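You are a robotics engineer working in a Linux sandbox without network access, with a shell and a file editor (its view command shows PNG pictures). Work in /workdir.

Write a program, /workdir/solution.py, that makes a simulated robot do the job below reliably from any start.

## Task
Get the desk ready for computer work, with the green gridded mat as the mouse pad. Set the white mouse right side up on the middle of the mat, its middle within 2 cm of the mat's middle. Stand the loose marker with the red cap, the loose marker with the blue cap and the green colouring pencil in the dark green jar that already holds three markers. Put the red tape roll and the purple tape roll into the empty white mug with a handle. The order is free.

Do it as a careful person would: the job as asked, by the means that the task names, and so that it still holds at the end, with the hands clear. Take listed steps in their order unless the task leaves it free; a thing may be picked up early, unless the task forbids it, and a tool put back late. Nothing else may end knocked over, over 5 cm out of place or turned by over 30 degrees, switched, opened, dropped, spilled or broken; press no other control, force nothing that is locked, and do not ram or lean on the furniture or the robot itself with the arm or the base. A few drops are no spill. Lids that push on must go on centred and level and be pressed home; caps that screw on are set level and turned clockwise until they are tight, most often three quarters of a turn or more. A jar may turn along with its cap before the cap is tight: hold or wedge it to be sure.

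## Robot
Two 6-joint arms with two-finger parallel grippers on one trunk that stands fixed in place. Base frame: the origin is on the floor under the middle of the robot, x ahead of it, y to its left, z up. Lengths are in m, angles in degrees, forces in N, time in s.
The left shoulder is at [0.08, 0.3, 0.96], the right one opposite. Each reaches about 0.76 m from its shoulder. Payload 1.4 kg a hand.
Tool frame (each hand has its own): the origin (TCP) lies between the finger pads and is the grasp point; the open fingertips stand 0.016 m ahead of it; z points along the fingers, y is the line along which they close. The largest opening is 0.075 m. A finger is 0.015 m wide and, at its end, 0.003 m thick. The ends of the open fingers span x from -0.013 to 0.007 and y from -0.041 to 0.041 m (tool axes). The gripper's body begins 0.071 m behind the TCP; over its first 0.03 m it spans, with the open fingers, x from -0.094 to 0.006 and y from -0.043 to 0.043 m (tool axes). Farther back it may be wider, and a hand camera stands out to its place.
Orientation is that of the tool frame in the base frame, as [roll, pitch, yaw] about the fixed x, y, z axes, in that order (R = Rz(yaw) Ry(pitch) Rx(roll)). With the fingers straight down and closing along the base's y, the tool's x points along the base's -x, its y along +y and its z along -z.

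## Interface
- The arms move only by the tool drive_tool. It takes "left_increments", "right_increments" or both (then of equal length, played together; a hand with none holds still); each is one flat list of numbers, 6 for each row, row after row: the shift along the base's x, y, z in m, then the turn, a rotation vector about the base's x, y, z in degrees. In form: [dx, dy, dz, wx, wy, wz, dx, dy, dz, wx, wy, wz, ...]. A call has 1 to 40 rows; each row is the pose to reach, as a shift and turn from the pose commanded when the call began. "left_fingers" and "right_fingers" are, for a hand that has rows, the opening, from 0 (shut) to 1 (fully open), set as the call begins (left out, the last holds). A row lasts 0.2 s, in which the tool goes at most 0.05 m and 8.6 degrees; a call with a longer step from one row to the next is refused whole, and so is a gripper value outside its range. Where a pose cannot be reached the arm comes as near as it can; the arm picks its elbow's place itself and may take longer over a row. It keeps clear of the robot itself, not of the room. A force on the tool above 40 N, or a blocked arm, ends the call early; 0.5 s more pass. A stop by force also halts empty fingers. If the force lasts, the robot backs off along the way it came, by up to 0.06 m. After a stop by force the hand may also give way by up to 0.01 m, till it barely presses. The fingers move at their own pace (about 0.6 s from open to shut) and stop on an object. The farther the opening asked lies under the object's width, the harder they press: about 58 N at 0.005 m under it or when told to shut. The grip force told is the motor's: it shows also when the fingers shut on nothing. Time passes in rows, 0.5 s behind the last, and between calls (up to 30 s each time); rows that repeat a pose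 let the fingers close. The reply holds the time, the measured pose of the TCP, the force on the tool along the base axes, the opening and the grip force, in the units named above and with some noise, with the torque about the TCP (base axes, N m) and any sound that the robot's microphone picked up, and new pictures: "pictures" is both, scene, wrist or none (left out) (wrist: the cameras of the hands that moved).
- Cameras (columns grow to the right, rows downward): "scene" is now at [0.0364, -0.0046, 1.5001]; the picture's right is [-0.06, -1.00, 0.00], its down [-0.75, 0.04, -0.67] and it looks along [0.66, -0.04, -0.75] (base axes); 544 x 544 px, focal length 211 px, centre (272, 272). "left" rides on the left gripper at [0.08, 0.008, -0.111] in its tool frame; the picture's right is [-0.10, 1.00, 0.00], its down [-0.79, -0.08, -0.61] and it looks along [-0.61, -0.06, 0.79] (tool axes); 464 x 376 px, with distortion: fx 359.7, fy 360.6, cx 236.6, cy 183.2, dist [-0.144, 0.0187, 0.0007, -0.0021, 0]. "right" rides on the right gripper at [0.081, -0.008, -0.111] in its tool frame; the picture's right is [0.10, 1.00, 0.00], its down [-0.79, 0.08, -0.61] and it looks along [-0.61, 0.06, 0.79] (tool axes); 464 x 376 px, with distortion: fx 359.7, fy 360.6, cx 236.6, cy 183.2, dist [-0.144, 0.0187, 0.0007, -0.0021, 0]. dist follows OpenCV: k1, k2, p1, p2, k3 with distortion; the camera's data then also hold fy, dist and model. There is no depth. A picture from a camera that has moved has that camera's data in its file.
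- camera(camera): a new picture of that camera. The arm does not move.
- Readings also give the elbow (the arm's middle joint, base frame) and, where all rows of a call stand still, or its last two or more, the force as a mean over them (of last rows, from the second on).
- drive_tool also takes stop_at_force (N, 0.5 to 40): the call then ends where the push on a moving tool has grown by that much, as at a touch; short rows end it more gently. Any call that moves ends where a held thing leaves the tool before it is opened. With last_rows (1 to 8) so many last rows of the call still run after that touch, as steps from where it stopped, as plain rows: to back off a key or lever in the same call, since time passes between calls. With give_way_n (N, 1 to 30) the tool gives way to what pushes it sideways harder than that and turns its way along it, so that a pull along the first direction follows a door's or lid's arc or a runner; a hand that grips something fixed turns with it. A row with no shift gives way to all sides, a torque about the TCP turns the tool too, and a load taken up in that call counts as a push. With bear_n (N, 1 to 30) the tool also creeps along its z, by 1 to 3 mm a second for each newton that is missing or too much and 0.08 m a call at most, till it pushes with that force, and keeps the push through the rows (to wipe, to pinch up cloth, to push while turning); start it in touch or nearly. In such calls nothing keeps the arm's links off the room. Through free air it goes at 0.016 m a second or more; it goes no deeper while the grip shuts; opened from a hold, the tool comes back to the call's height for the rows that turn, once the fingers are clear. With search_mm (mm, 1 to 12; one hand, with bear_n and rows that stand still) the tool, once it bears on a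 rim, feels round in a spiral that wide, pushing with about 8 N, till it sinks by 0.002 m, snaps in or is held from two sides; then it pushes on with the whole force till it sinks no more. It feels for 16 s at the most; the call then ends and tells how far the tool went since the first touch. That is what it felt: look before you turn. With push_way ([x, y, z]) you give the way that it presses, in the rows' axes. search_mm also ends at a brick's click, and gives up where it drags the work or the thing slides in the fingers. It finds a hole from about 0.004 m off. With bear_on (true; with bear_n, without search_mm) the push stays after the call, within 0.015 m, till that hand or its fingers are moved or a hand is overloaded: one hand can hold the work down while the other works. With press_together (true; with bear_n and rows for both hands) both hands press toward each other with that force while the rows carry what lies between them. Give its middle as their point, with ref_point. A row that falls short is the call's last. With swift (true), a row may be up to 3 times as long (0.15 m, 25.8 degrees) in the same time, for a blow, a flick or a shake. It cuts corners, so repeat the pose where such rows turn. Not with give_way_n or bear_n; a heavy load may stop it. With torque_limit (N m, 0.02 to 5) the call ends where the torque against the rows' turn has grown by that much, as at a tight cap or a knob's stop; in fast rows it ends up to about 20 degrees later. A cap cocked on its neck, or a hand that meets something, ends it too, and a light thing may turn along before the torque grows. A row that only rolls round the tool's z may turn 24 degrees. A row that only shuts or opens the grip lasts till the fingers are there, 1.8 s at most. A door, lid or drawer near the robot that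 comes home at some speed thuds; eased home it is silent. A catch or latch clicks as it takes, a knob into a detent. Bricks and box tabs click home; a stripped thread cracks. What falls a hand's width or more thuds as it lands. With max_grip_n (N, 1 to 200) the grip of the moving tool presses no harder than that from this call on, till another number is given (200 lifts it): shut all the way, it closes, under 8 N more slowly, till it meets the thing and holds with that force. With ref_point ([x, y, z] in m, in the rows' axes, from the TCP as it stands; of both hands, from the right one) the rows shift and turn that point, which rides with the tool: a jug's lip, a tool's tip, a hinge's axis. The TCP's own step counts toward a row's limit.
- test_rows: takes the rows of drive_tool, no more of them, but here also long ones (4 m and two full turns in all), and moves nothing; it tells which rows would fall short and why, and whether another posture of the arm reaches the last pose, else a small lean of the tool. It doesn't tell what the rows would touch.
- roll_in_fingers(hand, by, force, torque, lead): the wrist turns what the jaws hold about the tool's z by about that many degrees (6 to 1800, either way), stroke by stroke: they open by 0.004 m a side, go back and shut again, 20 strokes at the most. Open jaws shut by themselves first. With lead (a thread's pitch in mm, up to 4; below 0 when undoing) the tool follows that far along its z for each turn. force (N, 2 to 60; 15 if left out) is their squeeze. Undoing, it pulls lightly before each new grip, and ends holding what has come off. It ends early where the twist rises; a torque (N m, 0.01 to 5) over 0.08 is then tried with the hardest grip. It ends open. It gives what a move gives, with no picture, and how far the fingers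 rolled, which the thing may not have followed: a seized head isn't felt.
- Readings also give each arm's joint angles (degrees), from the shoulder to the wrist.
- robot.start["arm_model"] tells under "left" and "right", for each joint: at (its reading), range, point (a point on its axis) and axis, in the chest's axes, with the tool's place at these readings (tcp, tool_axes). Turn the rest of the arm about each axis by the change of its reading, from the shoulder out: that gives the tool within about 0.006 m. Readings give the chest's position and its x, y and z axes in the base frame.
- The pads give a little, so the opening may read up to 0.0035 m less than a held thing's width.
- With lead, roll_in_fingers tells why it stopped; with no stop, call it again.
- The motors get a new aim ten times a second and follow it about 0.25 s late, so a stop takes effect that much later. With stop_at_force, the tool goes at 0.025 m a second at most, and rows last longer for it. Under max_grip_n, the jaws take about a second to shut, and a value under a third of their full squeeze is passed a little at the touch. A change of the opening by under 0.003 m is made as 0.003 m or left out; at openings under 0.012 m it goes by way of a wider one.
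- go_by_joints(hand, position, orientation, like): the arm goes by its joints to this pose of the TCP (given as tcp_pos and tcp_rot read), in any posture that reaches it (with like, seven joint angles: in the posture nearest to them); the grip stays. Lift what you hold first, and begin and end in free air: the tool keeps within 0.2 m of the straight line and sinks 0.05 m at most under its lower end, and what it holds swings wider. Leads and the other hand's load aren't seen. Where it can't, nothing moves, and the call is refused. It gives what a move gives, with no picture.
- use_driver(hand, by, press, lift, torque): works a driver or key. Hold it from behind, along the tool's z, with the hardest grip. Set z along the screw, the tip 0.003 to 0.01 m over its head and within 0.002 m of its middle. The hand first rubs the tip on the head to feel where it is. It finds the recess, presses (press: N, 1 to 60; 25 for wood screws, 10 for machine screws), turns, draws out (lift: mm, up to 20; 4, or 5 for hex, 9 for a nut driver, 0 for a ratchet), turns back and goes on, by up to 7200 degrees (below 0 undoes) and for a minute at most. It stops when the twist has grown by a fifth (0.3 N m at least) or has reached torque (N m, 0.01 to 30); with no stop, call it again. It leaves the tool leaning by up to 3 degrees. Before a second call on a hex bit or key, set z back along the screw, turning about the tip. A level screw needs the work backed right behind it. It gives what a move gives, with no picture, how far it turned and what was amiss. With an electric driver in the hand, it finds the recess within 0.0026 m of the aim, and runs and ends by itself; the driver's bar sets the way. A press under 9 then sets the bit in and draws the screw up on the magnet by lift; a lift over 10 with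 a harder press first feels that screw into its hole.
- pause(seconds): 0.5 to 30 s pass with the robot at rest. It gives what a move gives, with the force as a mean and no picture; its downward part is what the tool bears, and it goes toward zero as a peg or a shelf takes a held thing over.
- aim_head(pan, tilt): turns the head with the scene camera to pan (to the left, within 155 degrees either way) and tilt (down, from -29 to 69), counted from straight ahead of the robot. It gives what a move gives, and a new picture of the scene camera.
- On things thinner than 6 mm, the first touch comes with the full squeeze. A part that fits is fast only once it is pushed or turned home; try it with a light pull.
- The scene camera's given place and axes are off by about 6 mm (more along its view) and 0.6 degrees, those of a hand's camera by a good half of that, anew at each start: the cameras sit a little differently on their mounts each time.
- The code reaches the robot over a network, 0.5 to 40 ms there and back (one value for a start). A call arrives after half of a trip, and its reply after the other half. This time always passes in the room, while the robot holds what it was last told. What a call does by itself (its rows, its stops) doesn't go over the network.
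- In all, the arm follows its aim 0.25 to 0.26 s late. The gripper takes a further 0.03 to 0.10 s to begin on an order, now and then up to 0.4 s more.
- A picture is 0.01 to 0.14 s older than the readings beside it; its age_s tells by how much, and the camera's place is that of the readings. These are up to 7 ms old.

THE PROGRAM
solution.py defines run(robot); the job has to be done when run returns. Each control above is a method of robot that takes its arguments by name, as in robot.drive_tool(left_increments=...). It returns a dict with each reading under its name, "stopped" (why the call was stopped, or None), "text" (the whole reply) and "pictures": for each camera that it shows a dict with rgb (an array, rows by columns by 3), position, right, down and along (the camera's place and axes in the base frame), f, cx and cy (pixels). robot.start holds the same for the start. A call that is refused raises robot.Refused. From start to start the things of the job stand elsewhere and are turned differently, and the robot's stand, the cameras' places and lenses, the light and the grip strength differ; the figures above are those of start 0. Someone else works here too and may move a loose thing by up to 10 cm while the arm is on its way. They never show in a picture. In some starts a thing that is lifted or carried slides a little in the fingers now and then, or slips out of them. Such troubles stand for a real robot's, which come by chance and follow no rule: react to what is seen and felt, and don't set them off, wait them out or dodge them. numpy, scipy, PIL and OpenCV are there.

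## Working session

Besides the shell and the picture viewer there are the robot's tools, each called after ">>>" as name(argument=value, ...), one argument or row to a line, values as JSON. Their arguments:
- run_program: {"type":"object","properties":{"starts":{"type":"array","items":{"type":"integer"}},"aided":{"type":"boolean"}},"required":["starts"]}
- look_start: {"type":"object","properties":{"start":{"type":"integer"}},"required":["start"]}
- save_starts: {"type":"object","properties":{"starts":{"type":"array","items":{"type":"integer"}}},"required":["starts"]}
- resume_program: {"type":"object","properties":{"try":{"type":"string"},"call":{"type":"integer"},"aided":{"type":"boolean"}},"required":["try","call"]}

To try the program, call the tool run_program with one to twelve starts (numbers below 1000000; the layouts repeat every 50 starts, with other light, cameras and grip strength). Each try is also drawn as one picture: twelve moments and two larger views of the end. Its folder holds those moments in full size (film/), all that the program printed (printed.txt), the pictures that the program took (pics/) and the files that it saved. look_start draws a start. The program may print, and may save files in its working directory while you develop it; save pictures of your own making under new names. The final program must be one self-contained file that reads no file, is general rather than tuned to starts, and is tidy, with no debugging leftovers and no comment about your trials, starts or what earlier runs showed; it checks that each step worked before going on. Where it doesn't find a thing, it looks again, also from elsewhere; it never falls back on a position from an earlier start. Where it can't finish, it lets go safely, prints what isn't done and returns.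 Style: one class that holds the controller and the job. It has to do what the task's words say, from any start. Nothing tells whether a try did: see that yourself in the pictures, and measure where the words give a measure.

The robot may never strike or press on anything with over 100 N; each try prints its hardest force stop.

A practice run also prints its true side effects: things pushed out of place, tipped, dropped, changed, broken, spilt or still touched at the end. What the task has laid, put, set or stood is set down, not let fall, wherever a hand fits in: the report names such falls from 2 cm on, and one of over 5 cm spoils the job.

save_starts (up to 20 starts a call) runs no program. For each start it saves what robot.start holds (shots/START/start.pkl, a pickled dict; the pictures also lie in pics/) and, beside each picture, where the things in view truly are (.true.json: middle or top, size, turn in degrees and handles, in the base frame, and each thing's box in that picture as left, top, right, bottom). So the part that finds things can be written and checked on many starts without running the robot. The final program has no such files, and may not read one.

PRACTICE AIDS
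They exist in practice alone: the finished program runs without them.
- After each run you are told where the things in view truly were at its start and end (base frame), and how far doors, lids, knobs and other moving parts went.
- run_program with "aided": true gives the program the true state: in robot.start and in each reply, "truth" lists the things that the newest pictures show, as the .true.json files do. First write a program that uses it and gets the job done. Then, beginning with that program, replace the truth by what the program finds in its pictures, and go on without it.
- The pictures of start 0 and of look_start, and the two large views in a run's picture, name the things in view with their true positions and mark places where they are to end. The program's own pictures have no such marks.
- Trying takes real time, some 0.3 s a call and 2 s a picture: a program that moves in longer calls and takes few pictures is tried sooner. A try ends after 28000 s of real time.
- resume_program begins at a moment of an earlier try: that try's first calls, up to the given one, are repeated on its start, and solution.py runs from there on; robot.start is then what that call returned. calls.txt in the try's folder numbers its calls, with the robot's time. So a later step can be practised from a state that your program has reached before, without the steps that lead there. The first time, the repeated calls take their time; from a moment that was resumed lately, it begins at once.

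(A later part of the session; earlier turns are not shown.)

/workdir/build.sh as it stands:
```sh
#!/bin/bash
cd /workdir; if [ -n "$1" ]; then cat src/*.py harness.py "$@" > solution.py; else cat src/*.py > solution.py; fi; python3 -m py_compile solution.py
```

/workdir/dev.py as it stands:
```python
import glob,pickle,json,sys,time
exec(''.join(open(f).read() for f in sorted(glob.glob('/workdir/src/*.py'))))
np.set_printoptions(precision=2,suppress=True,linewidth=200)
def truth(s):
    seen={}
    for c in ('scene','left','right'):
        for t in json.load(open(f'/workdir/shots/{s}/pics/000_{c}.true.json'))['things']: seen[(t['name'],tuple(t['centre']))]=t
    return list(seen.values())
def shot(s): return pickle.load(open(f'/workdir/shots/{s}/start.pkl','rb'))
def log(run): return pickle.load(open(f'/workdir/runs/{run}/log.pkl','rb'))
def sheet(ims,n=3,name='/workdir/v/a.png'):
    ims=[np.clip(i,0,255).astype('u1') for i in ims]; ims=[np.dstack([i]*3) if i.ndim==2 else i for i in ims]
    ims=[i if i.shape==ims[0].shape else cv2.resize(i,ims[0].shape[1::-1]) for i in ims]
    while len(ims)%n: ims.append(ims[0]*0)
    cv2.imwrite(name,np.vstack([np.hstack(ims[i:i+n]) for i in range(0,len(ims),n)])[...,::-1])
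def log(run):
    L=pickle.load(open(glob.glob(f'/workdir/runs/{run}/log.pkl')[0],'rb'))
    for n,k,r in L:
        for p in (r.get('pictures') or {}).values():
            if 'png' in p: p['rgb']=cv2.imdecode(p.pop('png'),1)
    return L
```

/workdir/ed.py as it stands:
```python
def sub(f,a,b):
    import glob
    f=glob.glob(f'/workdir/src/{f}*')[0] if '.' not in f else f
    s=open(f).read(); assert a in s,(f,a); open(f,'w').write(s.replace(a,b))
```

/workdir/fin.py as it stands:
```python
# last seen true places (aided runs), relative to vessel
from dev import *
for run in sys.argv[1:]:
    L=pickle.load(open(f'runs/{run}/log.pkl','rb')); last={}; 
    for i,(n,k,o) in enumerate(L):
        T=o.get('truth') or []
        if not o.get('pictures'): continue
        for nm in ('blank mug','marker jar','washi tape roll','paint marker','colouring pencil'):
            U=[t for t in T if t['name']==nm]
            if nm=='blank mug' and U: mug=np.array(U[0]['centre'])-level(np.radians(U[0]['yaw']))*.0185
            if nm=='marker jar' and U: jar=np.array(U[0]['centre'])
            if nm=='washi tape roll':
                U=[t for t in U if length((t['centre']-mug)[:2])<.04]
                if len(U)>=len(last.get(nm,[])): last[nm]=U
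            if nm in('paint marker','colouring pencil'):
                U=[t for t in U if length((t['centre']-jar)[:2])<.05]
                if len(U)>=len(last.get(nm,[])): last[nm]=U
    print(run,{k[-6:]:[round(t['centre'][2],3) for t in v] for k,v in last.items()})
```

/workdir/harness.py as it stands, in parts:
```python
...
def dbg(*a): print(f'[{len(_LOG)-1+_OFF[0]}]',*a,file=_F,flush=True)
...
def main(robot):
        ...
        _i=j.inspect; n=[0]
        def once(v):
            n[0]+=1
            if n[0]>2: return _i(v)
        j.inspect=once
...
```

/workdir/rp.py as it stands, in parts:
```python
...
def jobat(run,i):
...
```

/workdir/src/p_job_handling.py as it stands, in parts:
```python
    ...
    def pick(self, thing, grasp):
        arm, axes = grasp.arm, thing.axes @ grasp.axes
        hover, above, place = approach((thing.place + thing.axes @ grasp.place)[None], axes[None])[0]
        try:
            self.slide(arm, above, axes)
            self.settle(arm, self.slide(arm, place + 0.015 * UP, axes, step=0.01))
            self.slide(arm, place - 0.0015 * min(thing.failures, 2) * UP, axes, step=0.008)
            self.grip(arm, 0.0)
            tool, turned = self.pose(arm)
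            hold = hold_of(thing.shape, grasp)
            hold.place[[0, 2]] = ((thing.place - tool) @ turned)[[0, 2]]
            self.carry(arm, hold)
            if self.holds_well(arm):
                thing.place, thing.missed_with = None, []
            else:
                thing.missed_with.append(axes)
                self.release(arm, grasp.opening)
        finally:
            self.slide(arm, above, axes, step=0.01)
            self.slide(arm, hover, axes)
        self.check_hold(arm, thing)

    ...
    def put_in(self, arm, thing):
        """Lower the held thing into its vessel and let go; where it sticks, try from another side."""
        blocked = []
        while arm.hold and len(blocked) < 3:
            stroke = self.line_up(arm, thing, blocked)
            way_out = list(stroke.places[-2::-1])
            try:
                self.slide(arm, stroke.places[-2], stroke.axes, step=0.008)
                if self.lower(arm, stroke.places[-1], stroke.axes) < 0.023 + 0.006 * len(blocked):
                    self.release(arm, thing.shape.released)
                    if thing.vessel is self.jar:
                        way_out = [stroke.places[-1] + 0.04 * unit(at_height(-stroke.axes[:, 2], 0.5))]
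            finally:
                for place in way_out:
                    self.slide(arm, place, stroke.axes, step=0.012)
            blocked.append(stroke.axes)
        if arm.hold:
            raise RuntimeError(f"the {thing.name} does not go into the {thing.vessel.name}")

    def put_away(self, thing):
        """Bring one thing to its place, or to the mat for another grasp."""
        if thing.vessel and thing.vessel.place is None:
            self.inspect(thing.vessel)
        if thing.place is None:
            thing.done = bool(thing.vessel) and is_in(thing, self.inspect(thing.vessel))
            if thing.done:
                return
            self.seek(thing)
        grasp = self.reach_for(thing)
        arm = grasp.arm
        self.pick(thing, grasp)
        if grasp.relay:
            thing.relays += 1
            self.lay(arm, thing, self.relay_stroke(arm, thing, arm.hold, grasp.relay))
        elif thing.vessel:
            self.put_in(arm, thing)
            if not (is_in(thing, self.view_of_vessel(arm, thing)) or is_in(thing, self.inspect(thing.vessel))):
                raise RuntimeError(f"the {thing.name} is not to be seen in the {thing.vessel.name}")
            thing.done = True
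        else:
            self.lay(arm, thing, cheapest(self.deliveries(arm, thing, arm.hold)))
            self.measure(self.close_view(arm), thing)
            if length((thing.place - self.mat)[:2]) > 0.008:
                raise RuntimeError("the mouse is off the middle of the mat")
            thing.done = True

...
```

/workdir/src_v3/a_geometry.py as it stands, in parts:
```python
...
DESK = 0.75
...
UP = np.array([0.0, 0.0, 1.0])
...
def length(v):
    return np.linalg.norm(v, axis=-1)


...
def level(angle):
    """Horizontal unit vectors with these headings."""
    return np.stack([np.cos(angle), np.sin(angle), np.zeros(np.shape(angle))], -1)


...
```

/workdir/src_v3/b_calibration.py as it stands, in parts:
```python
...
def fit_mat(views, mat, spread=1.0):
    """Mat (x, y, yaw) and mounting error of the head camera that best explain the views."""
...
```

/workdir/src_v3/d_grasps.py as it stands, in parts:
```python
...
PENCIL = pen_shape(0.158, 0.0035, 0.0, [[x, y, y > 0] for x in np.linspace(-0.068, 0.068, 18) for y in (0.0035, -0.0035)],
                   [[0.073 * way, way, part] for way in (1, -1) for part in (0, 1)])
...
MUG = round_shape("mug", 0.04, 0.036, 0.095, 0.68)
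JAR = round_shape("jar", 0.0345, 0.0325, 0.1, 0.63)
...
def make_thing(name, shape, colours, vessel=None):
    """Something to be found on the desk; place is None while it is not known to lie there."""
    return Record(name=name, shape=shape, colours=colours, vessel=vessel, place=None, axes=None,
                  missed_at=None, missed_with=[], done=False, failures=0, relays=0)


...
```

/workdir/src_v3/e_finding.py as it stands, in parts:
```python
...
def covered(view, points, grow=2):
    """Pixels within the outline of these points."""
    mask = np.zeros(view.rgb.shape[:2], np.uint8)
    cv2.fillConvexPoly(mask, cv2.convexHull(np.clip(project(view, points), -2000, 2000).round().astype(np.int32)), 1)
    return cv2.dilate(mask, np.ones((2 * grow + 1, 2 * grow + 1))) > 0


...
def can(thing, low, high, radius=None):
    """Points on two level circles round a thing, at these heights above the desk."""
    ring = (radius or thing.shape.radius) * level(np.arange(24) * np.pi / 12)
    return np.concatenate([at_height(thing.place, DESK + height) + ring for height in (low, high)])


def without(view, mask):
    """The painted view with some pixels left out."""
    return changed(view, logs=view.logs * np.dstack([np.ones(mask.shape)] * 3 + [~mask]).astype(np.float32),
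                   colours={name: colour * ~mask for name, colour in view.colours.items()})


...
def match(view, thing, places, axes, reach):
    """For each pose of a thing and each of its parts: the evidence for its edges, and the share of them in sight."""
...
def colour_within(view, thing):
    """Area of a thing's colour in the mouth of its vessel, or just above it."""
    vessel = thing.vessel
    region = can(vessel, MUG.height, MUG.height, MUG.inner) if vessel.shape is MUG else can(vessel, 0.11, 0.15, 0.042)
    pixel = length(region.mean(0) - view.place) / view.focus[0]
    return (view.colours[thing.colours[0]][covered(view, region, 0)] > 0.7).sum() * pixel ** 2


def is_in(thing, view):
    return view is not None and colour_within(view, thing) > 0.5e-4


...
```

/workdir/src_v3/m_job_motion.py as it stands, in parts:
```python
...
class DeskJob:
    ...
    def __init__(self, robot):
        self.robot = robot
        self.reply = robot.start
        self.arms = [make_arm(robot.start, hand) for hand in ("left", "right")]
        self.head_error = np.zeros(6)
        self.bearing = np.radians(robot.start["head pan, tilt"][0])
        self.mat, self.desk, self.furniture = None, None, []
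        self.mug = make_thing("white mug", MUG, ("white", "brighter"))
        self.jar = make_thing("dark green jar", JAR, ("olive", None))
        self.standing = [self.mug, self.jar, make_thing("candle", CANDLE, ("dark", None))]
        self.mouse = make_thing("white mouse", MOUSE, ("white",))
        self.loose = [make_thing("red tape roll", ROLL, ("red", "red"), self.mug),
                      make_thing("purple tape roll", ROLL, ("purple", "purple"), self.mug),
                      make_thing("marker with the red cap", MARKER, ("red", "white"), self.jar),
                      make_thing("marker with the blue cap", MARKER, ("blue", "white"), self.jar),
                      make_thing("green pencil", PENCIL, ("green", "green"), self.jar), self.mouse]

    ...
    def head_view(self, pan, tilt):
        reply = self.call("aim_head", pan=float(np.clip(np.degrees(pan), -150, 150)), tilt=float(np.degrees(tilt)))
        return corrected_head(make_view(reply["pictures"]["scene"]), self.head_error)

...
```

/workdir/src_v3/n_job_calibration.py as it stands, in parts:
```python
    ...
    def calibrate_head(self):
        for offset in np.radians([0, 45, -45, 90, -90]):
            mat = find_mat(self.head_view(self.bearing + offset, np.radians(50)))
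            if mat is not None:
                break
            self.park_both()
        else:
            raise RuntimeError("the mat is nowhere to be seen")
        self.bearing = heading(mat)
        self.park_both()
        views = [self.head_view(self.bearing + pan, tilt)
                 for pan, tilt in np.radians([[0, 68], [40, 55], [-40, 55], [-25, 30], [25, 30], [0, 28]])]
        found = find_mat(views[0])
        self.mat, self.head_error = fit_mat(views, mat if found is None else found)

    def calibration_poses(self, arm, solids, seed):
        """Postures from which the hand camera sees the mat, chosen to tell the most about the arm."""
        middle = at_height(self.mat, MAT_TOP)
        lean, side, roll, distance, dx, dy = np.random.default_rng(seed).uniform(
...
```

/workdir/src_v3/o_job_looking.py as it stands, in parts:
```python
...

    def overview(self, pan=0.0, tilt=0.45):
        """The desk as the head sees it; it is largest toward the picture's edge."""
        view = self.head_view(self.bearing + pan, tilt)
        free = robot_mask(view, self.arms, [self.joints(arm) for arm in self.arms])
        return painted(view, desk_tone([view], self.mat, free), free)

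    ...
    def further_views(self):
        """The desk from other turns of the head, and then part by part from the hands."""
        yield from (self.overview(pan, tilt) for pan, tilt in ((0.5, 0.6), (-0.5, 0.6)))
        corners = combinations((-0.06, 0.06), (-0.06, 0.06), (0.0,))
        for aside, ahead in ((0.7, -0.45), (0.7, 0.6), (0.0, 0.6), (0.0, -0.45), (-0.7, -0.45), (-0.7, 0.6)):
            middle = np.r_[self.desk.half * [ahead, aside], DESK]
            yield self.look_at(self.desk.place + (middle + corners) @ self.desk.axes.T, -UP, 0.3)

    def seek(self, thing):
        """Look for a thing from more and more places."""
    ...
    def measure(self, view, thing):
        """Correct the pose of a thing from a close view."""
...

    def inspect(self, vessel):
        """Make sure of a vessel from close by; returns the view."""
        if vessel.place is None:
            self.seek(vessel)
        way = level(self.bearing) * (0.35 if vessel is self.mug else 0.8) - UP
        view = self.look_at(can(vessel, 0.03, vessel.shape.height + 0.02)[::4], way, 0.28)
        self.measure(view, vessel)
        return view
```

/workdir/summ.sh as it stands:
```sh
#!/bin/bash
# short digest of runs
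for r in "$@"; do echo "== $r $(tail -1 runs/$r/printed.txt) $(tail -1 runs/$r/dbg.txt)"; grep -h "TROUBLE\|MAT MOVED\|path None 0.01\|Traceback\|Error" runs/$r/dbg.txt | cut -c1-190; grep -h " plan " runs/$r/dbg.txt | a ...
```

```bash
cd /workdir && cp -r src src_v4 && python3 - <<'E'
from ed import sub
sub('e_','''    """Area of a thing's colour in the mouth of its vessel, or just above it."""
    vessel = thing.vessel
    region = can(vessel, MUG.height, MUG.height, MUG.inner) if vessel.shape is MUG else can(vessel, 0.11, 0.15, 0.042)
    pixel = length(region.mean(0) - view.place) / view.focus[0]
    return (view.colours[thing.colours[0]][covered(view, region, 0)] > 0.7).sum() * pixel ** 2
''','''    """Area of a thing's colour in the mouth of the mug or above the jar, the jar's own green left out."""
    vessel = thing.vessel
    if vessel.shape is MUG:
        region = can(vessel, MUG.height, MUG.height, MUG.inner)
    else:
        region = can(vessel, JAR.height + 0.01, 2 * thing.shape.half[0] + 0.018, JAR.radius + 0.009)
    if thing.shape is PENCIL:
        view = without(view, covered(view, can(vessel, 0.0, JAR.height, JAR.radius + 0.004), 1))
    pixel = length(region.mean(0) - view.place) / view.focus[0]
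    return (view.colours[thing.colours[0]][covered(view, region, 0)] > 0.7).sum() * pixel ** 2
''')
sub('d_','missed_at=None, missed_with=[], done=False,','missed_at=None, missed_with=[], brought=False, done=False,')
sub('o_','''    def overview(self, pan=0.0, tilt=0.45):
        """The desk as the head sees it; it is largest toward the picture's edge."""
        view = self.head_view(self.bearing + pan, tilt)
''','''    def overview(self, pan=0.0, lower=0.0):
        """The desk as the head sees it: just above the picture's lower edge, where it is largest."""
        view = self.head_view(self.bearing + pan, self.tilt + lower)
''')
sub('o_','''(self.overview(pan, tilt) for pan, tilt in ((0.5, 0.6), (-0.5, 0.6)))''','''(self.overview(pan, 0.2) for pan in (0.5, -0.5))''')
sub('m_','''        self.bearing = np.radians(robot.start["head pan, tilt"][0])
''','''        self.bearing, self.tilt = np.radians(robot.start["head pan, tilt"])
''')
sub('n_','''        self.mat, self.head_error = fit_mat(views, mat if found is None else found)
''','''        self.mat, self.head_error = fit_mat(views, mat if found is None else found)
        head = views[-1]
        before_desk = np.arctan2(head.place[2] - DESK, length((self.mat - head.place)[:2]) - 0.22)
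        self.tilt = before_desk - np.arctan(head.centre[1] / head.focus[1])
''')
sub('o_','''    def inspect(self, vessel):
        """Make sure of a vessel from close by; returns the view."""
        if vessel.place is None:
            self.seek(vessel)
        way = level(self.bearing) * (0.35 if vessel is self.mug else 0.8) - UP
''','''    def inspect(self, vessel, swing=0.0):
        """Make sure of a vessel from close by, looking this far to the left; returns the view."""
        if vessel.place is None:
            self.seek(vessel)
        way = level(self.bearing + swing) * (0.35 if vessel is self.mug else 0.8 + 2 * abs(swing)) - UP
''')
sub('o_','''        self.measure(view, vessel)
        return view
''','''        self.measure(view, vessel)
        return view

    def shows_in_vessel(self, thing):
        return any(is_in(thing, self.inspect(thing.vessel, swing)) for swing in (0.0, 0.6, -0.6))

''')
sub('p_','''            thing.done = bool(thing.vessel) and is_in(thing, self.inspect(thing.vessel))
''','''            thing.done = thing.brought and self.shows_in_vessel(thing)
''')
sub('p_','''or is_in(thing, self.inspect(thing.vessel))):''','''or self.shows_in_vessel(thing)):''')
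sub('p_','''        blocked = []
        while arm.hold and''','''        thing.brought, blocked = True, []
        while arm.hold and''')
sub('p_','''thing.place, thing.missed_with = None, []''','''thing.place, thing.missed_with, thing.brought = None, [], False''')
E
sed -i 's/def once(v):/def once(v,*a):/; s/return _i(v)/return _i(v,*a)/' harness.py
cat > h4.py <<'E'
from rp import *
import os,re
for run in sorted(os.listdir('runs')):
    if not os.path.exists(f'runs/{run}/extra.pkl') or run[:3]<'011': continue
    out=[]
    lines=[l for l in open(f'runs/{run}/dbg.txt') if ' near ' in l][:2]
    for l in lines:
        i=int(re.match(r'\[(\d+)\]',l)[1]); j,v,a=jobat(run,i); ves=j.jar if 'jar' in l else j.mug
        j.measure(v,ves)
        for t in j.loose:
            if t.vessel is not None and t.vessel.name==ves.name: t.vessel=ves; out.append(f'{t.colours[0]} {colour_within(v,t)*1e4:.2f}')
    print(run,*out,flush=True)
E
python3 h4.py
```

```text
011_start22 red 0.00 blue 0.00 green 0.00 red 0.00 purple 0.00
011_start23 red 0.00 blue 0.00 green 0.00 red 0.00 purple 0.00
011_start25 red 0.00 blue 0.00 green 0.00 red 0.00 purple 0.00
011_start32 red 0.00 blue 0.00 green 0.00 red 0.00 purple 0.00
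011_start76 red 0.00 blue 0.00 green 0.00 red 0.00 purple 0.00
011_start9 red 0.00 blue 0.00 green 0.00 red 0.00 purple 0.00
012_start23 red 0.00 blue 0.00 green 0.00 red 0.00 purple 0.00
012_start51 red 0.00 blue 0.00 green 0.00 red 0.00 purple 0.00
012_start53 red 0.00 blue 0.00 green 0.00 red 0.00 purple 0.00
012_start56 red 0.00 blue 0.00 green 0.00 red 0.00 purple 0.00
012_start9 red 0.00 blue 0.00 green 0.00 red 0.00 purple 0.00
013_start57 red 0.00 blue 0.00 green 0.00 red 0.00 purple 0.00
013_start58 red 0.00 blue 0.00 green 0.00 red 0.00 purple 0.00
013_start60 red 0.00 blue 0.00 green 0.00 red 0.00 purple 0.00
013_start61 red 0.00 blue 0.00 green 0.00 red 0.00 purple 0.00
013_start64 red 0.00 blue 0.00 green 0.00 red 0.00 purple 0.00
013_start65 red 0.00 blue 0.00 green 0.00 red 0.00 purple 0.00
013_start66 red 0.00 blue 0.00 green 0.00 red 0.00 purple 0.00
013_start67 red 0.00 blue 0.00 green 0.00 red 0.00 purple 0.00
```

```bash
cd /workdir && ./build.sh empty.py && wc -l solution.py
```

```text
1783 solution.py
```

>>> run_program(
  starts=[57,64,69,70,74,77],
  aided=true,
)

```text
start 57: the program ran to its end; ended at 454 s after 254 calls; force stops 0; side effects: none; picture: runs/014_start57/film.png
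truly, at the start (base frame, m): wireless mouse middle [0.435, 0.17, 0.766], turned -85.0 degrees; craft mat middle [0.43, -0.01, 0.751], turned 90.0 degrees; paint marker middle [0.342, -0.236, 0.756], turned -83.0 degrees; marker jar middle [0.585, 0.055, 0.8], turned -111.0 degrees; paint marker middle [0.403, -0.248, 0.756], turned -70.0 degrees; colouring pencil middle [0.301, -0.25, 0.753], turned 92.0 degrees; washi tape roll middle [0.37, -0.1, 0.759], turned 90.0 degrees; blank mug middle [0.51, -0.181, 0.797], turned 90.0 degrees; washi tape roll middle [0.567, 0.165, 0.757], turned -36.0 degrees; printer test page key middle [0.335, -0.405, 0.868], slid to -0.0 (shut 0.0, open 0.002); keyboard enter key middle [0.387, 0.29, 0.763], slid to -0.0 (shut 0.0, open 0.002); keyboard p key middle [0.41, 0.336, 0.763], slid to -0.0 (shut 0.0, open 0.002); keyboard delete key middle [0.434, 0.285, 0.763], slid to -0.0 (shut 0.0, open 0.002); keyboard l key middle [0.387, 0.355, 0.763], slid to -0.0 (shut 0.0, open 0.002); keyboard zero key middle [0.434, 0.344, 0.763], slid to -0.0 (shut 0.0, open 0.002); keyboard o key middle [0.41, 0.363, 0.763], slid to -0.0 (shut 0.0, open 0.002)
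truly, at the end (base frame, m): wireless mouse middle [0.424, -0.007, 0.768], turned -88.0 degrees; craft mat middle [0.43, -0.01, 0.751], turned 90.0 degrees; marker jar middle [0.585, 0.055, 0.8], turned -111.0 degrees; paint marker middle [0.591, 0.061, 0.823], turned -143.0 degrees; colouring pencil middle [0.571, 0.045, 0.833], turned 140.0 degrees; blank mug middle [0.51, -0.182, 0.797], turned 91.0 degrees; printer copy key middle [0.295, -0.405, 0.868], slid to -0.0 (shut 0.0, open 0.002); printer test page key middle [0.335, -0.405, 0.868], slid to -0.0 (shut 0.0, open 0.002); printer lid middle [0.381, -0.608, 0.875], turned to -0.0 degrees (shut 0.0, open 85.0); printer ink door middle [0.27, -0.41, 0.795], turned to 0.0 degrees (shut 0.0, open 70.0); printer middle [0.422, -0.575, 0.835], turned -90.0 degrees; keyboard space key middle [0.34, 0.455, 0.763], slid to -0.0 (shut 0.0, open 0.002); keyboard v key middle [0.363, 0.479, 0.763], slid to -0.0 (shut 0.0, open 0.002); keyboard b key middle [0.363, 0.453, 0.763], slid to -0.0 (shut 0.0, open 0.002); keyboard c key middle [0.363, 0.506, 0.763], slid to -0.0 (shut 0.0, open 0.002); keyboard n key middle [0.363, 0.426, 0.763], slid to -0.0 (shut 0.0, open 0.002)
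truly, parts that move: printer test page key slides from 0 (shut) to 2 (open) mm: -0 at the start, -0 to -0 on the way, -0 at the end; keyboard enter key slides from 0 (shut) to 2 (open) mm: -0 at the start, -0 to -0 on the way, -0 at the end; keyboard p key slides from 0 (shut) to 2 (open) mm: -0 at the start, -0 to -0 on the way, -0 at the end; keyboard delete key slides from 0 (shut) to 2 (open) mm: -0 at the start, -0 to -0 on the way, -0 at the end; keyboard l key slides from 0 (shut) to 2 (open) mm: -0 at the start, -0 to -0 on the way, -0 at the end; keyboard zero key slides from 0 (shut) to 2 (open) mm: -0 at the start, -0 to -0 on the way, -0 at the end; keyboard o key slides from 0 (shut) to 2 (open) mm: -0 at the start, -0 to -0 on the way, -0 at the end; printer copy key slides from 0 (shut) to 2 (open) mm: -0 at the start, -0 to -0 on the way, -0 at the end
Trouble: stopped in row 6 (right hand): the held thing left the tool; the commanded pose is now the measured one.
The desk is ready.

start 64: the program ran to its end; ended at 431 s after 243 calls; force stops 0; side effects: none; picture: runs/014_start64/film.png
truly, at the start (base frame, m): wireless mouse middle [0.417, 0.25, 0.766], turned -85.0 degrees; craft mat middle [0.48, 0.04, 0.751], turned 90.0 degrees; paint marker middle [0.361, -0.16, 0.756], turned 111.0 degrees; marker jar middle [0.622, 0.094, 0.8], turned -85.0 degrees; paint marker middle [0.43, -0.18, 0.756], turned 90.0 degrees; colouring pencil middle [0.48, -0.179, 0.753], turned 90.0 degrees; washi tape roll middle [0.42, -0.05, 0.759], turned 90.0 degrees; blank mug middle [0.56, -0.131, 0.797], turned 90.0 degrees; washi tape roll middle [0.514, 0.243, 0.757], turned -82.0 degrees; printer copy key middle [0.345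, -0.355, 0.868], slid to -0.0 (shut 0.0, open 0.002); printer test page key middle [0.385, -0.355, 0.868], slid to -0.0 (shut 0.0, open 0.002); printer ink door middle [0.32, -0.36, 0.795], turned to 0.0 degrees (shut 0.0, open 70.0); keyboard enter key middle [0.437, 0.34, 0.763], slid to -0.0 (shut 0.0, open 0.002); keyboard delete key middle [0.484, 0.335, 0.763], slid to -0.0 (shut 0.0, open 0.002); keyboard p key middle [0.46, 0.386, 0.763], slid to -0.0 (shut 0.0, open 0.002); keyboard l key middle [0.437, 0.405, 0.763], slid to -0.0 (shut 0.0, open 0.002)
truly, at the end (base frame, m): wireless mouse middle [0.478, 0.041, 0.768], turned -88.0 degrees; craft mat middle [0.48, 0.04, 0.751], turned 90.0 degrees; paint marker middle [0.631, 0.099, 0.824], turned 36.0 degrees; marker jar middle [0.622, 0.094, 0.8], turned -84.0 degrees; colouring pencil middle [0.606, 0.084, 0.833], turned -79.0 degrees; blank mug middle [0.56, -0.131, 0.797], turned 90.0 degrees; washi tape roll middle [0.558, -0.15, 0.778], turned -54.0 degrees; printer copy key middle [0.345, -0.355, 0.868], slid to -0.0 (shut 0.0, open 0.002); printer test page key middle [0.385, -0.355, 0.868], slid to -0.0 (shut 0.0, open 0.002); printer lid middle [0.431, -0.558, 0.875], turned to -0.0 degrees (shut 0.0, open 85.0); printer ink door middle [0.32, -0.36, 0.795], turned to 0.0 degrees (shut 0.0, open 70.0); printer middle [0.472, -0.525, 0.835], turned -90.0 degrees; keyboard space key middle [0.39, 0.505, 0.763], slid to -0.0 (shut 0.0, open 0.002); keyboard v key middle [0.413, 0.529, 0.763], slid to -0.0 (shut 0.0, open 0.002); keyboard b key middle [0.413, 0.503, 0.763], slid to -0.0 (shut 0.0, open 0.002); keyboard c key middle [0.413, 0.556, 0.763], slid to -0.0 (shut 0.0, open 0.002)
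truly, parts that move: printer copy key slides from 0 (shut) to 2 (open) mm: -0 at the start, -0 to -0 on the way, -0 at the end; printer test page key slides from 0 (shut) to 2 (open) mm: -0 at the start, -0 to -0 on the way, -0 at the end; printer ink door turns from 0 (shut) to 70 (open) degrees: 0 at the start, 0 to 0 on the way, 0 at the end; keyboard enter key slides from 0 (shut) to 2 (open) mm: -0 at the start, -0 to -0 on the way, -0 at the end; keyboard delete key slides from 0 (shut) to 2 (open) mm: -0 at the start, -0 to -0 on the way, -0 at the end; keyboard p key slides from 0 (shut) to 2 (open) mm: -0 at the start, -0 to -0 on the way, -0 at the end; keyboard l key slides from 0 (shut) to 2 (open) mm: -0 at the start, -0 to -0 on the way, -0 at the end; printer lid turns from 0 (shut) to 85 (open) degrees: -0 at the start, -0 to -0 on the way, -0 at the end
The desk is ready.

start 69: the program ran to its end; ended at 469 s after 260 calls; force stops 0; side effects: none; picture: runs/014_start69/film.png
truly, at the start (base frame, m): wireless mouse middle [0.462, 0.23, 0.766], turned -85.0 degrees; craft mat middle [0.53, 0.04, 0.751], turned 90.0 degrees; paint marker middle [0.4, -0.149, 0.756], turned 91.0 degrees; marker jar middle [0.691, 0.1, 0.8], turned -110.0 degrees; paint marker middle [0.47, -0.209, 0.756], turned -102.0 degrees; colouring pencil middle [0.53, -0.179, 0.753], turned 90.0 degrees; washi tape roll middle [0.47, -0.05, 0.759], turned 90.0 degrees; blank mug middle [0.61, -0.131, 0.797], turned 90.0 degrees; washi tape roll middle [0.671, 0.21, 0.757], turned 22.0 degrees; printer copy key middle [0.395, -0.355, 0.868], slid to -0.0 (shut 0.0, open 0.002); printer ink door middle [0.37, -0.36, 0.795], turned to 0.0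 degrees (shut 0.0, open 70.0); printer test page key middle [0.435, -0.355, 0.868], slid to -0.0 (shut 0.0, open 0.002); keyboard enter key middle [0.487, 0.34, 0.763], slid to -0.0 (shut 0.0, open 0.002); keyboard l key middle [0.487, 0.405, 0.763], slid to -0.0 (shut 0.0, open 0.002); keyboard delete key middle [0.534, 0.335, 0.763], slid to -0.0 (shut 0.0, open 0.002); keyboard p key middle [0.51, 0.386, 0.763], slid to -0.0 (shut 0.0, open 0.002)
truly, at the end (base frame, m): wireless mouse middle [0.53, 0.039, 0.768], turned -90.0 degrees; craft mat middle [0.53, 0.04, 0.751], turned 90.0 degrees; paint marker middle [0.701, 0.114, 0.822], turned 53.0 degrees; marker jar middle [0.691, 0.1, 0.8], turned -110.0 degrees; paint marker middle [0.696, 0.097, 0.823], turned -142.0 degrees; colouring pencil middle [0.672, 0.091, 0.833], turned -147.0 degrees; blank mug middle [0.61, -0.131, 0.797], turned 91.0 degrees; washi tape roll middle [0.616, -0.143, 0.778], turned -3.0 degrees; printer copy key middle [0.395, -0.355, 0.868], slid to -0.0 (shut 0.0, open 0.002); printer test page key middle [0.435, -0.355, 0.868], slid to -0.0 (shut 0.0, open 0.002); printer lid middle [0.481, -0.558, 0.875], turned to -0.0 degrees (shut 0.0, open 85.0); printer ink door middle [0.37, -0.36, 0.795], turned to 0.0 degrees (shut 0.0, open 70.0); keyboard space key middle [0.44, 0.505, 0.763], slid to -0.0 (shut 0.0, open 0.002); printer middle [0.522, -0.525, 0.835], turned -90.0 degrees; keyboard b key middle [0.463, 0.503, 0.763], slid to -0.0 (shut 0.0, open 0.002); keyboard v key middle [0.463, 0.529, 0.763], slid to -0.0 (shut 0.0, open 0.002)
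truly, parts that move: printer copy key slides from 0 (shut) to 2 (open) mm: -0 at the start, -0 to -0 on the way, -0 at the end; printer ink door turns from 0 (shut) to 70 (open) degrees: 0 at the start, 0 to 0 on the way, 0 at the end; printer test page key slides from 0 (shut) to 2 (open) mm: -0 at the start, -0 to -0 on the way, -0 at the end; keyboard enter key slides from 0 (shut) to 2 (open) mm: -0 at the start, -0 to -0 on the way, -0 at the end; keyboard l key slides from 0 (shut) to 2 (open) mm: -0 at the start, -0 to -0 on the way, -0 at the end; keyboard delete key slides from 0 (shut) to 2 (open) mm: -0 at the start, -0 to -0 on the way, -0 at the end; keyboard p key slides from 0 (shut) to 2 (open) mm: -0 at the start, -0 to -0 on the way, -0 at the end; printer lid turns from 0 (shut) to 85 (open) degrees: -0 at the start, -0 to -0 on the way, -0 at the end
The desk is ready.

start 70: the program ran to its end; ended at 459 s after 257 calls; force stops 0; side effects: none; picture: runs/014_start70/film.png
truly, at the start (base frame, m): wireless mouse middle [0.521, 0.289, 0.766], turned -85.0 degrees; craft mat middle [0.48, 0.09, 0.751], turned 90.0 degrees; paint marker middle [0.38, -0.13, 0.756], turned 90.0 degrees; marker jar middle [0.64, 0.101, 0.8], turned -165.0 degrees; paint marker middle [0.427, -0.156, 0.756], turned 85.0 degrees; colouring pencil middle [0.48, -0.129, 0.753], turned 90.0 degrees; washi tape roll middle [0.42, 0.0, 0.759], turned 90.0 degrees; blank mug middle [0.56, -0.081, 0.797], turned 90.0 degrees; washi tape roll middle [0.694, 0.201, 0.757], turned 52.0 degrees; printer test page key middle [0.385, -0.305, 0.868], slid to -0.0 (shut 0.0, open 0.002); printer copy key middle [0.345, -0.305, 0.868], slid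 to -0.0 (shut 0.0, open 0.002); printer ink door middle [0.32, -0.31, 0.795], turned to 0.0 degrees (shut 0.0, open 70.0); keyboard enter key middle [0.437, 0.39, 0.763], slid to -0.0 (shut 0.0, open 0.002); keyboard delete key middle [0.484, 0.385, 0.763], slid to -0.0 (shut 0.0, open 0.002); keyboard p key middle [0.46, 0.436, 0.763], slid to -0.0 (shut 0.0, open 0.002); keyboard l key middle [0.437, 0.455, 0.763], slid to -0.0 (shut 0.0, open 0.002)
truly, at the end (base frame, m): wireless mouse middle [0.474, 0.091, 0.768], turned -89.0 degrees; craft mat middle [0.48, 0.09, 0.751], turned 90.0 degrees; paint marker middle [0.658, 0.112, 0.823], turned 40.0 degrees; marker jar middle [0.64, 0.101, 0.8], turned -165.0 degrees; paint marker middle [0.648, 0.104, 0.823], turned 35.0 degrees; colouring pencil middle [0.625, 0.087, 0.833], turned -146.0 degrees; blank mug middle [0.562, -0.083, 0.797], turned 89.0 degrees; washi tape roll middle [0.557, -0.103, 0.778], turned 14.0 degrees; printer lid middle [0.431, -0.508, 0.875], turned to -0.0 degrees (shut 0.0, open 85.0); printer copy key middle [0.345, -0.305, 0.868], slid to -0.0 (shut 0.0, open 0.002); printer test page key middle [0.385, -0.305, 0.868], slid to -0.0 (shut 0.0, open 0.002); printer middle [0.472, -0.475, 0.835], turned -90.0 degrees; printer ink door middle [0.32, -0.31, 0.795], turned to 0.0 degrees (shut 0.0, open 70.0); keyboard space key middle [0.39, 0.555, 0.763], slid to -0.0 (shut 0.0, open 0.002); keyboard v key middle [0.413, 0.579, 0.763], slid to -0.0 (shut 0.0, open 0.002); keyboard c key middle [0.413, 0.606, 0.763], slid to -0.0 (shut 0.0, open 0.002)
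truly, parts that move: printer test page key slides from 0 (shut) to 2 (open) mm: -0 at the start, -0 to -0 on the way, -0 at the end; printer copy key slides from 0 (shut) to 2 (open) mm: -0 at the start, -0 to -0 on the way, -0 at the end; printer ink door turns from 0 (shut) to 70 (open) degrees: 0 at the start, 0 to 0 on the way, 0 at the end; keyboard enter key slides from 0 (shut) to 2 (open) mm: -0 at the start, -0 to -0 on the way, -0 at the end; keyboard delete key slides from 0 (shut) to 2 (open) mm: -0 at the start, -0 to -0 on the way, -0 at the end; keyboard p key slides from 0 (shut) to 2 (open) mm: -0 at the start, -0 to -0 on the way, -0 at the end; keyboard l key slides from 0 (shut) to 2 (open) mm: -0 at the start, -0 to -0 on the way, -0 at the end; printer lid turns from 0 (shut) to 85 (open) degrees: -0 at the start, -0 to -0 on the way, -0 at the end
The desk is ready.

start 74: the program ran to its end; ended at 408 s after 226 calls; force stops 0; side effects: none; picture: runs/014_start74/film.png
truly, at the start (base frame, m): wireless mouse middle [0.322, 0.214, 0.766], turned -85.0 degrees; craft mat middle [0.43, 0.04, 0.751], turned 90.0 degrees; paint marker middle [0.298, -0.143, 0.756], turned -84.0 degrees; marker jar middle [0.628, 0.148, 0.8], turned -171.0 degrees; paint marker middle [0.38, -0.18, 0.756], turned 90.0 degrees; colouring pencil middle [0.43, -0.179, 0.753], turned 90.0 degrees; washi tape roll middle [0.37, -0.05, 0.759], turned 90.0 degrees; blank mug middle [0.51, -0.131, 0.797], turned 90.0 degrees; washi tape roll middle [0.431, 0.226, 0.757], turned 114.0 degrees; printer test page key middle [0.336, -0.355, 0.868], slid to -0.0 (shut 0.0, open 0.002); printer copy key middle [0.296, -0.355, 0.868],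 slid to -0.0 (shut 0.0, open 0.002); keyboard enter key middle [0.387, 0.34, 0.763], slid to -0.0 (shut 0.0, open 0.002); keyboard delete key middle [0.434, 0.335, 0.763], slid to -0.0 (shut 0.0, open 0.002); keyboard p key middle [0.411, 0.387, 0.763], slid to -0.0 (shut 0.0, open 0.002); keyboard zero key middle [0.434, 0.395, 0.763], slid to -0.0 (shut 0.0, open 0.002); keyboard l key middle [0.387, 0.405, 0.763], slid to -0.0 (shut 0.0, open 0.002)
truly, at the end (base frame, m): wireless mouse middle [0.431, 0.041, 0.768], turned -92.0 degrees; craft mat middle [0.43, 0.04, 0.751], turned 90.0 degrees; marker jar middle [0.628, 0.148, 0.8], turned -171.0 degrees; colouring pencil middle [0.611, 0.14, 0.833], turned 39.0 degrees; blank mug middle [0.511, -0.132, 0.797], turned 89.0 degrees; washi tape roll middle [0.505, -0.148, 0.778], turned 45.0 degrees; printer copy key middle [0.296, -0.355, 0.868], slid to -0.0 (shut 0.0, open 0.002); printer test page key middle [0.336, -0.355, 0.868], slid to -0.0 (shut 0.0, open 0.002); printer lid middle [0.382, -0.558, 0.875], turned to -0.0 degrees (shut 0.0, open 85.0); printer ink door middle [0.271, -0.36, 0.795], turned to 0.0 degrees (shut 0.0, open 70.0); printer middle [0.422, -0.525, 0.835], turned -90.0 degrees; keyboard space key middle [0.34, 0.505, 0.763], slid to -0.0 (shut 0.0, open 0.002); keyboard v key middle [0.364, 0.53, 0.763], slid to -0.0 (shut 0.0, open 0.002); keyboard b key middle [0.364, 0.503, 0.763], slid to -0.0 (shut 0.0, open 0.002); keyboard c key middle [0.363, 0.556, 0.763], slid to -0.0 (shut 0.0, open 0.002); keyboard n key middle [0.364, 0.477, 0.763], slid to -0.0 (shut 0.0, open 0.002)
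truly, parts that move: printer test page key slides from 0 (shut) to 2 (open) mm: -0 at the start, -0 to -0 on the way, -0 at the end; printer copy key slides from 0 (shut) to 2 (open) mm: -0 at the start, -0 to -0 on the way, -0 at the end; keyboard enter key slides from 0 (shut) to 2 (open) mm: -0 at the start, -0 to -0 on the way, -0 at the end; keyboard delete key slides from 0 (shut) to 2 (open) mm: -0 at the start, -0 to -0 on the way, -0 at the end; keyboard p key slides from 0 (shut) to 2 (open) mm: -0 at the start, -0 to -0 on the way, -0 at the end; keyboard zero key slides from 0 (shut) to 2 (open) mm: -0 at the start, -0 to -0 on the way, -0 at the end; keyboard l key slides from 0 (shut) to 2 (open) mm: -0 at the start, -0 to -0 on the way, -0 at the end; printer ink door turns from 0 (shut) to 70 (open) degrees: 0 at the start, 0 to 0 on the way, 0 at the end
The desk is ready.

start 77: the program ran to its end; ended at 690 s after 335 calls; force stops 1, the hardest at 40 N; side effects: none; picture: runs/014_start77/film.png
truly, at the start (base frame, m): wireless mouse middle [0.392, 0.22, 0.766], turned -85.0 degrees; craft mat middle [0.48, 0.04, 0.751], turned 90.0 degrees; paint marker middle [0.349, -0.134, 0.756], turned 97.0 degrees; marker jar middle [0.661, 0.077, 0.8], turned 38.0 degrees; paint marker middle [0.43, -0.18, 0.756], turned 90.0 degrees; colouring pencil middle [0.48, -0.179, 0.753], turned 90.0 degrees; washi tape roll middle [0.42, -0.05, 0.759], turned 90.0 degrees; blank mug middle [0.56, -0.131, 0.797], turned 90.0 degrees; washi tape roll middle [0.55, 0.267, 0.757], turned 18.0 degrees; printer copy key middle [0.345, -0.355, 0.868], slid to -0.0 (shut 0.0, open 0.002); printer test page key middle [0.385,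 -0.355, 0.868], slid to -0.0 (shut 0.0, open 0.002); printer ink door middle [0.32, -0.36, 0.795], turned to 0.0 degrees (shut 0.0, open 70.0); keyboard enter key middle [0.437, 0.34, 0.763], slid to -0.0 (shut 0.0, open 0.002); keyboard delete key middle [0.484, 0.335, 0.763], slid to -0.0 (shut 0.0, open 0.002); keyboard p key middle [0.46, 0.386, 0.763], slid to -0.0 (shut 0.0, open 0.002); keyboard l key middle [0.437, 0.405, 0.763], slid to -0.0 (shut 0.0, open 0.002)
truly, at the end (base frame, m): wireless mouse middle [0.478, 0.042, 0.768], turned -93.0 degrees; craft mat middle [0.48, 0.04, 0.751], turned 90.0 degrees; paint marker middle [0.674, 0.086, 0.821], turned -147.0 degrees; marker jar middle [0.661, 0.077, 0.8], turned 38.0 degrees; paint marker middle [0.642, 0.067, 0.824], turned -131.0 degrees; colouring pencil middle [0.641, 0.087, 0.833], turned -21.0 degrees; washi tape roll middle [0.306, -0.449, 0.888], turned 106.0 degrees; blank mug middle [0.56, -0.132, 0.797], turned 92.0 degrees; printer copy key middle [0.345, -0.355, 0.868], slid to -0.0 (shut 0.0, open 0.002); printer test page key middle [0.385, -0.355, 0.868], slid to -0.0 (shut 0.0, open 0.002); printer lid middle [0.431, -0.558, 0.875], turned to -0.0 degrees (shut 0.0, open 85.0); printer ink door middle [0.32, -0.36, 0.795], turned to 0.0 degrees (shut 0.0, open 70.0); printer middle [0.472, -0.525, 0.835], turned -90.0 degrees; keyboard space key middle [0.39, 0.505, 0.763], slid to -0.0 (shut 0.0, open 0.002); keyboard v key middle [0.413, 0.529, 0.763], slid to -0.0 (shut 0.0, open 0.002); keyboard b key middle [0.413, 0.503, 0.763], slid to -0.0 (shut 0.0, open 0.002)
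truly, parts that move: printer copy key slides from 0 (shut) to 2 (open) mm: -0 at the start, -0 to -0 on the way, -0 at the end; printer test page key slides from 0 (shut) to 2 (open) mm: -0 at the start, -0 to -0 on the way, -0 at the end; printer ink door turns from 0 (shut) to 70 (open) degrees: 0 at the start, 0 to 0 on the way, 0 at the end; keyboard enter key slides from 0 (shut) to 2 (open) mm: -0 at the start, -0 to -0 on the way, -0 at the end; keyboard delete key slides from 0 (shut) to 2 (open) mm: -0 at the start, -0 to -0 on the way, -0 at the end; keyboard p key slides from 0 (shut) to 2 (open) mm: -0 at the start, -0 to -0 on the way, -0 at the end; keyboard l key slides from 0 (shut) to 2 (open) mm: -0 at the start, -0 to -0 on the way, -0 at the end; printer lid turns from 0 (shut) to 85 (open) degrees: -0 at the start, -0 to -0 on the way, -0 at the end
Trouble: stopped in row 3 (right hand): the force on the tool passed its limit at 40 N (the readings are from after the stop); the commanded pose is now the measured one.
Trouble: the red tape roll is nowhere to be seen.
Trouble: the red tape roll is nowhere to be seen.
Trouble: stopped in row 6 (right hand): the held thing left the tool; the commanded pose is now the measured one.
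Trouble: the white mouse is not where it was seen.
Trouble: the red tape roll is nowhere to be seen.
Trouble: the red tape roll is nowhere to be seen.
Trouble: the red tape roll is nowhere to be seen.
Not done: red tape roll.
```

```bash
cd /workdir && ./summ.sh 014_start{57,64,69,70,74,77}; python3 fin.py 014_start{57,64,69,70,74,77}; head -40 runs/014_start77/dbg.txt
```

```text
== 014_start57 The desk is ready. [254] end t= 454.0
[126] TROUBLE stopped in row 6 (right hand): the held thing left the tool; the commanded pose is now the measured one ['put_away', 'put_in', 'line_up', 'move', 'travel', 'drive']
tap:r6.3 tap:r5.2 red:r0.0 red:r0.0 blu:r0.0 gre:r0.0 whi:l0.4 
4 -1 16 3 9 left
2.09 2.20 1.82 1.50 2.50 within
== 014_start64 The desk is ready. [243] end t= 431.3
tap:r6.3 tap:l>r4.0 tap:r1.0 red:r0.0 blu:r0.0 gre:r0.0 whi:l2.6 
5 2 1 6 11 left
5.21 4.22 4.02 2.68 2.19 within
== 014_start69 The desk is ready. [260] end t= 468.5
tap:r8.0 tap:l>r4.9 tap:r1.5 red:r0.0 blu:r0.0 gre:r1.1 whi:l0.0 
-2 2 5 2 9 left
1.25 4.08 5.91 1.00 2.43 within
== 014_start70 The desk is ready. [257] end t= 459.1
tap:r7.0 tap:l>r6.6 tap:r1.1 red:r0.0 blu:r0.0 gre:r0.5 whi:l3.1 
2 3 4 6 10 left
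1.41 3.09 6.20 5.67 2.53 within
== 014_start74 The desk is ready. [226] end t= 408.3
tap:r6.3 tap:r2.3 red:r0.0 blu:r0.0 gre:r0.0 whi:l0.0 
4 4 18 23 9 left
2.46 3.76 0.55 1.68 1.93 within
== 014_start77 Not done: red tape roll. [335] end t= 690.2
[65] TROUBLE stopped in row 3 (right hand): the force on the tool passed its limit at 40 N (the readings are from after the stop); the commanded pose is now the measured one ['put_away', 'pi
[82] TROUBLE the red tape roll is nowhere to be seen ['put_away', 'seek']
[99] TROUBLE the red tape roll is nowhere to be seen ['put_away', 'seek']
[221] TROUBLE stopped in row 6 (right hand): the held thing left the tool; the commanded pose is now the measured one ['put_away', 'put_in', 'line_up', 'move', 'travel', 'drive']
[259] TROUBLE the white mouse is not where it was seen ['put_away', 'reach_for', 'measure']
[299] TROUBLE the red tape roll is nowhere to be seen ['put_away', 'seek']
[316] TROUBLE the red tape roll is nowhere to be seen ['put_away', 'seek']
[333] TROUBLE the red tape roll is nowhere to be seen ['put_away', 'seek']
tap:r6.3 tap:l>r9.9 tap:r6.3 red:r0.0 blu:r0.0 gre:r0.0 gre:l0.2 whi:l0.0 whi:l0.7 
left
2.47 1.14 5.83 2.31 within
014_start57 {'e roll': [0.763, 0.778], 'marker': [0.823, 0.823, 0.824, 0.823, 0.824], 'pencil': [0.833]}
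014_start64 {'e roll': [0.763, 0.778], 'marker': [0.824, 0.824, 0.824, 0.824, 0.824], 'pencil': [0.833]}
014_start69 {'e roll': [0.763, 0.778], 'marker': [0.822, 0.823, 0.824, 0.823, 0.824], 'pencil': [0.833]}
014_start70 {'e roll': [0.763, 0.778], 'marker': [0.823, 0.823, 0.823, 0.824, 0.824], 'pencil': [0.833]}
014_start74 {'e roll': [0.763, 0.778], 'marker': [0.823, 0.823, 0.824, 0.824, 0.824], 'pencil': [0.833]}
014_start77 {'e roll': [0.763], 'marker': [0.821, 0.824, 0.824, 0.823, 0.822], 'pencil': [0.833]}
[11] mat [479  41] 90.0 [-0.004 -0.005 -0.004  0.006  0.003 -0.009]
[11] survey t= 17.1
[12] desk [[339, -272, 715, 294], [373, 294, 498, 694], [519, 311, 715, 618]] -0.1
[12]    desk white mug 0.98 [ 560 -149] 0 err [0 0 0]
[12]    desk rk green jar 0.95 [663  78] 0 err [2 1 0]
[12]    desk candle 0.59 [664 -49] 0 
[12]    desk ed tape roll 1.26 [421 -49] 0 err [ 1  1 -2]
[12]    desk le tape roll 1.14 [550 268] 0 err [0 1 0]
[12]    desk  the red cap 1.20 [ 348 -132] 95 err [-1  2  0]
[12]    desk the blue cap 1.14 [ 429 -181] 90 err [-1 -1  0]
[12]    desk green pencil 1.22 [ 478 -172] 91 err [-2  7  0]
[12]    desk white mouse 1.24 [392 221] 7 err [0 1 0]
[30] fit left 8 [-0.1  0.  -0.   0.6 -0.8 -1.8] hand [ 0.1  0.1 -4.2] resid [0.7 1.  0.3 1.3 0.6 0.5 0.6 0.8]
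[48] fit right 8 [-0.5 -0.2 -0.5 -2.1 -2.7  1.1] hand [ 1.1  0.3 -2.2] resid [1.9 0.9 1.4 3.1 0.6 1.  0.4 1.3]
[50]    near rk green jar 0.64 shift [-2 -4  0] 0.0deg err [ 0 -2  0]
[53]    near white mug 0.84 shift [-1  0  0] 0.0deg err [-1  0  0]
[53] survey t= 108.6
[55]  plan red tape roll right cost 6.3 relay None 1s z [ 0.37 -0.21 -0.91]
[57]    near ed tape roll 1.24 shift [-3  0  0] 0.0deg err [-2  0  0]
[63]   reply: stopped in row 3 (right hand): the force on the tool passed its limit at 40 N (the readings are from after the stop); the commanded pose is now the measured one ['stops so far: 1, the hardest at 40 N', 'stopped in row 3 (right hand): the force on the tool passed its limit at 40 N (the readings are from after the stop); the commanded pose is now the measured one']
[64]   reply: None ['stops so far: 1, the hardest at 40 N']
[65]   reply: None ['stops so far: 1, the hardest at 40 N']
[65] TROUBLE stopped in row 3 (right hand): the force on the tool passed its limit at 40 N (the readings are from after the stop); the commanded pose is now the measured one ['put_away', 'pick', 'grip', 'drive']
[65] survey t= 131.0
[66]   reply: None ['stops so far: 1, the hardest at 40 N']
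[67]   reply: None ['stops so far: 1, the hardest at 40 N']
[67]    desk ed tape roll 0.36 [357 -81] 0 err [-193 -348    0]
[68]   reply: None ['stops so far: 1, the hardest at 40 N']
[68]    desk ed tape roll 0.36 [358 -82] 0 err [-192 -349    0]
[69]   reply: None ['stops so far: 1, the hardest at 40 N']
[69]    desk ed tape roll 0.37 [357 -81] 0 err [-193 -348    0]
[70]   reply: None ['stops so far: 1, the hardest at 40 N']
[71]   reply: None ['stops so far: 1, the hardest at 40 N']
[71]    desk ed tape roll 0.04 [537 145] 0 err [ -13 -122    0]
[72]   reply: None ['stops so far: 1, the hardest at 40 N']
[73]   reply: None ['stops so far: 1, the hardest at 40 N']
[73]    desk ed tape roll 0.02 [ 602 -205] 0 err [ 293  251 -257]
[74]   reply: None ['stops so far: 1, the hardest at 40 N']
[75]   reply: None ['stops so far: 1, the hardest at 40 N']
[75]    desk ed tape roll 0.02 [391 287] 0 err [-159   20    0]
```

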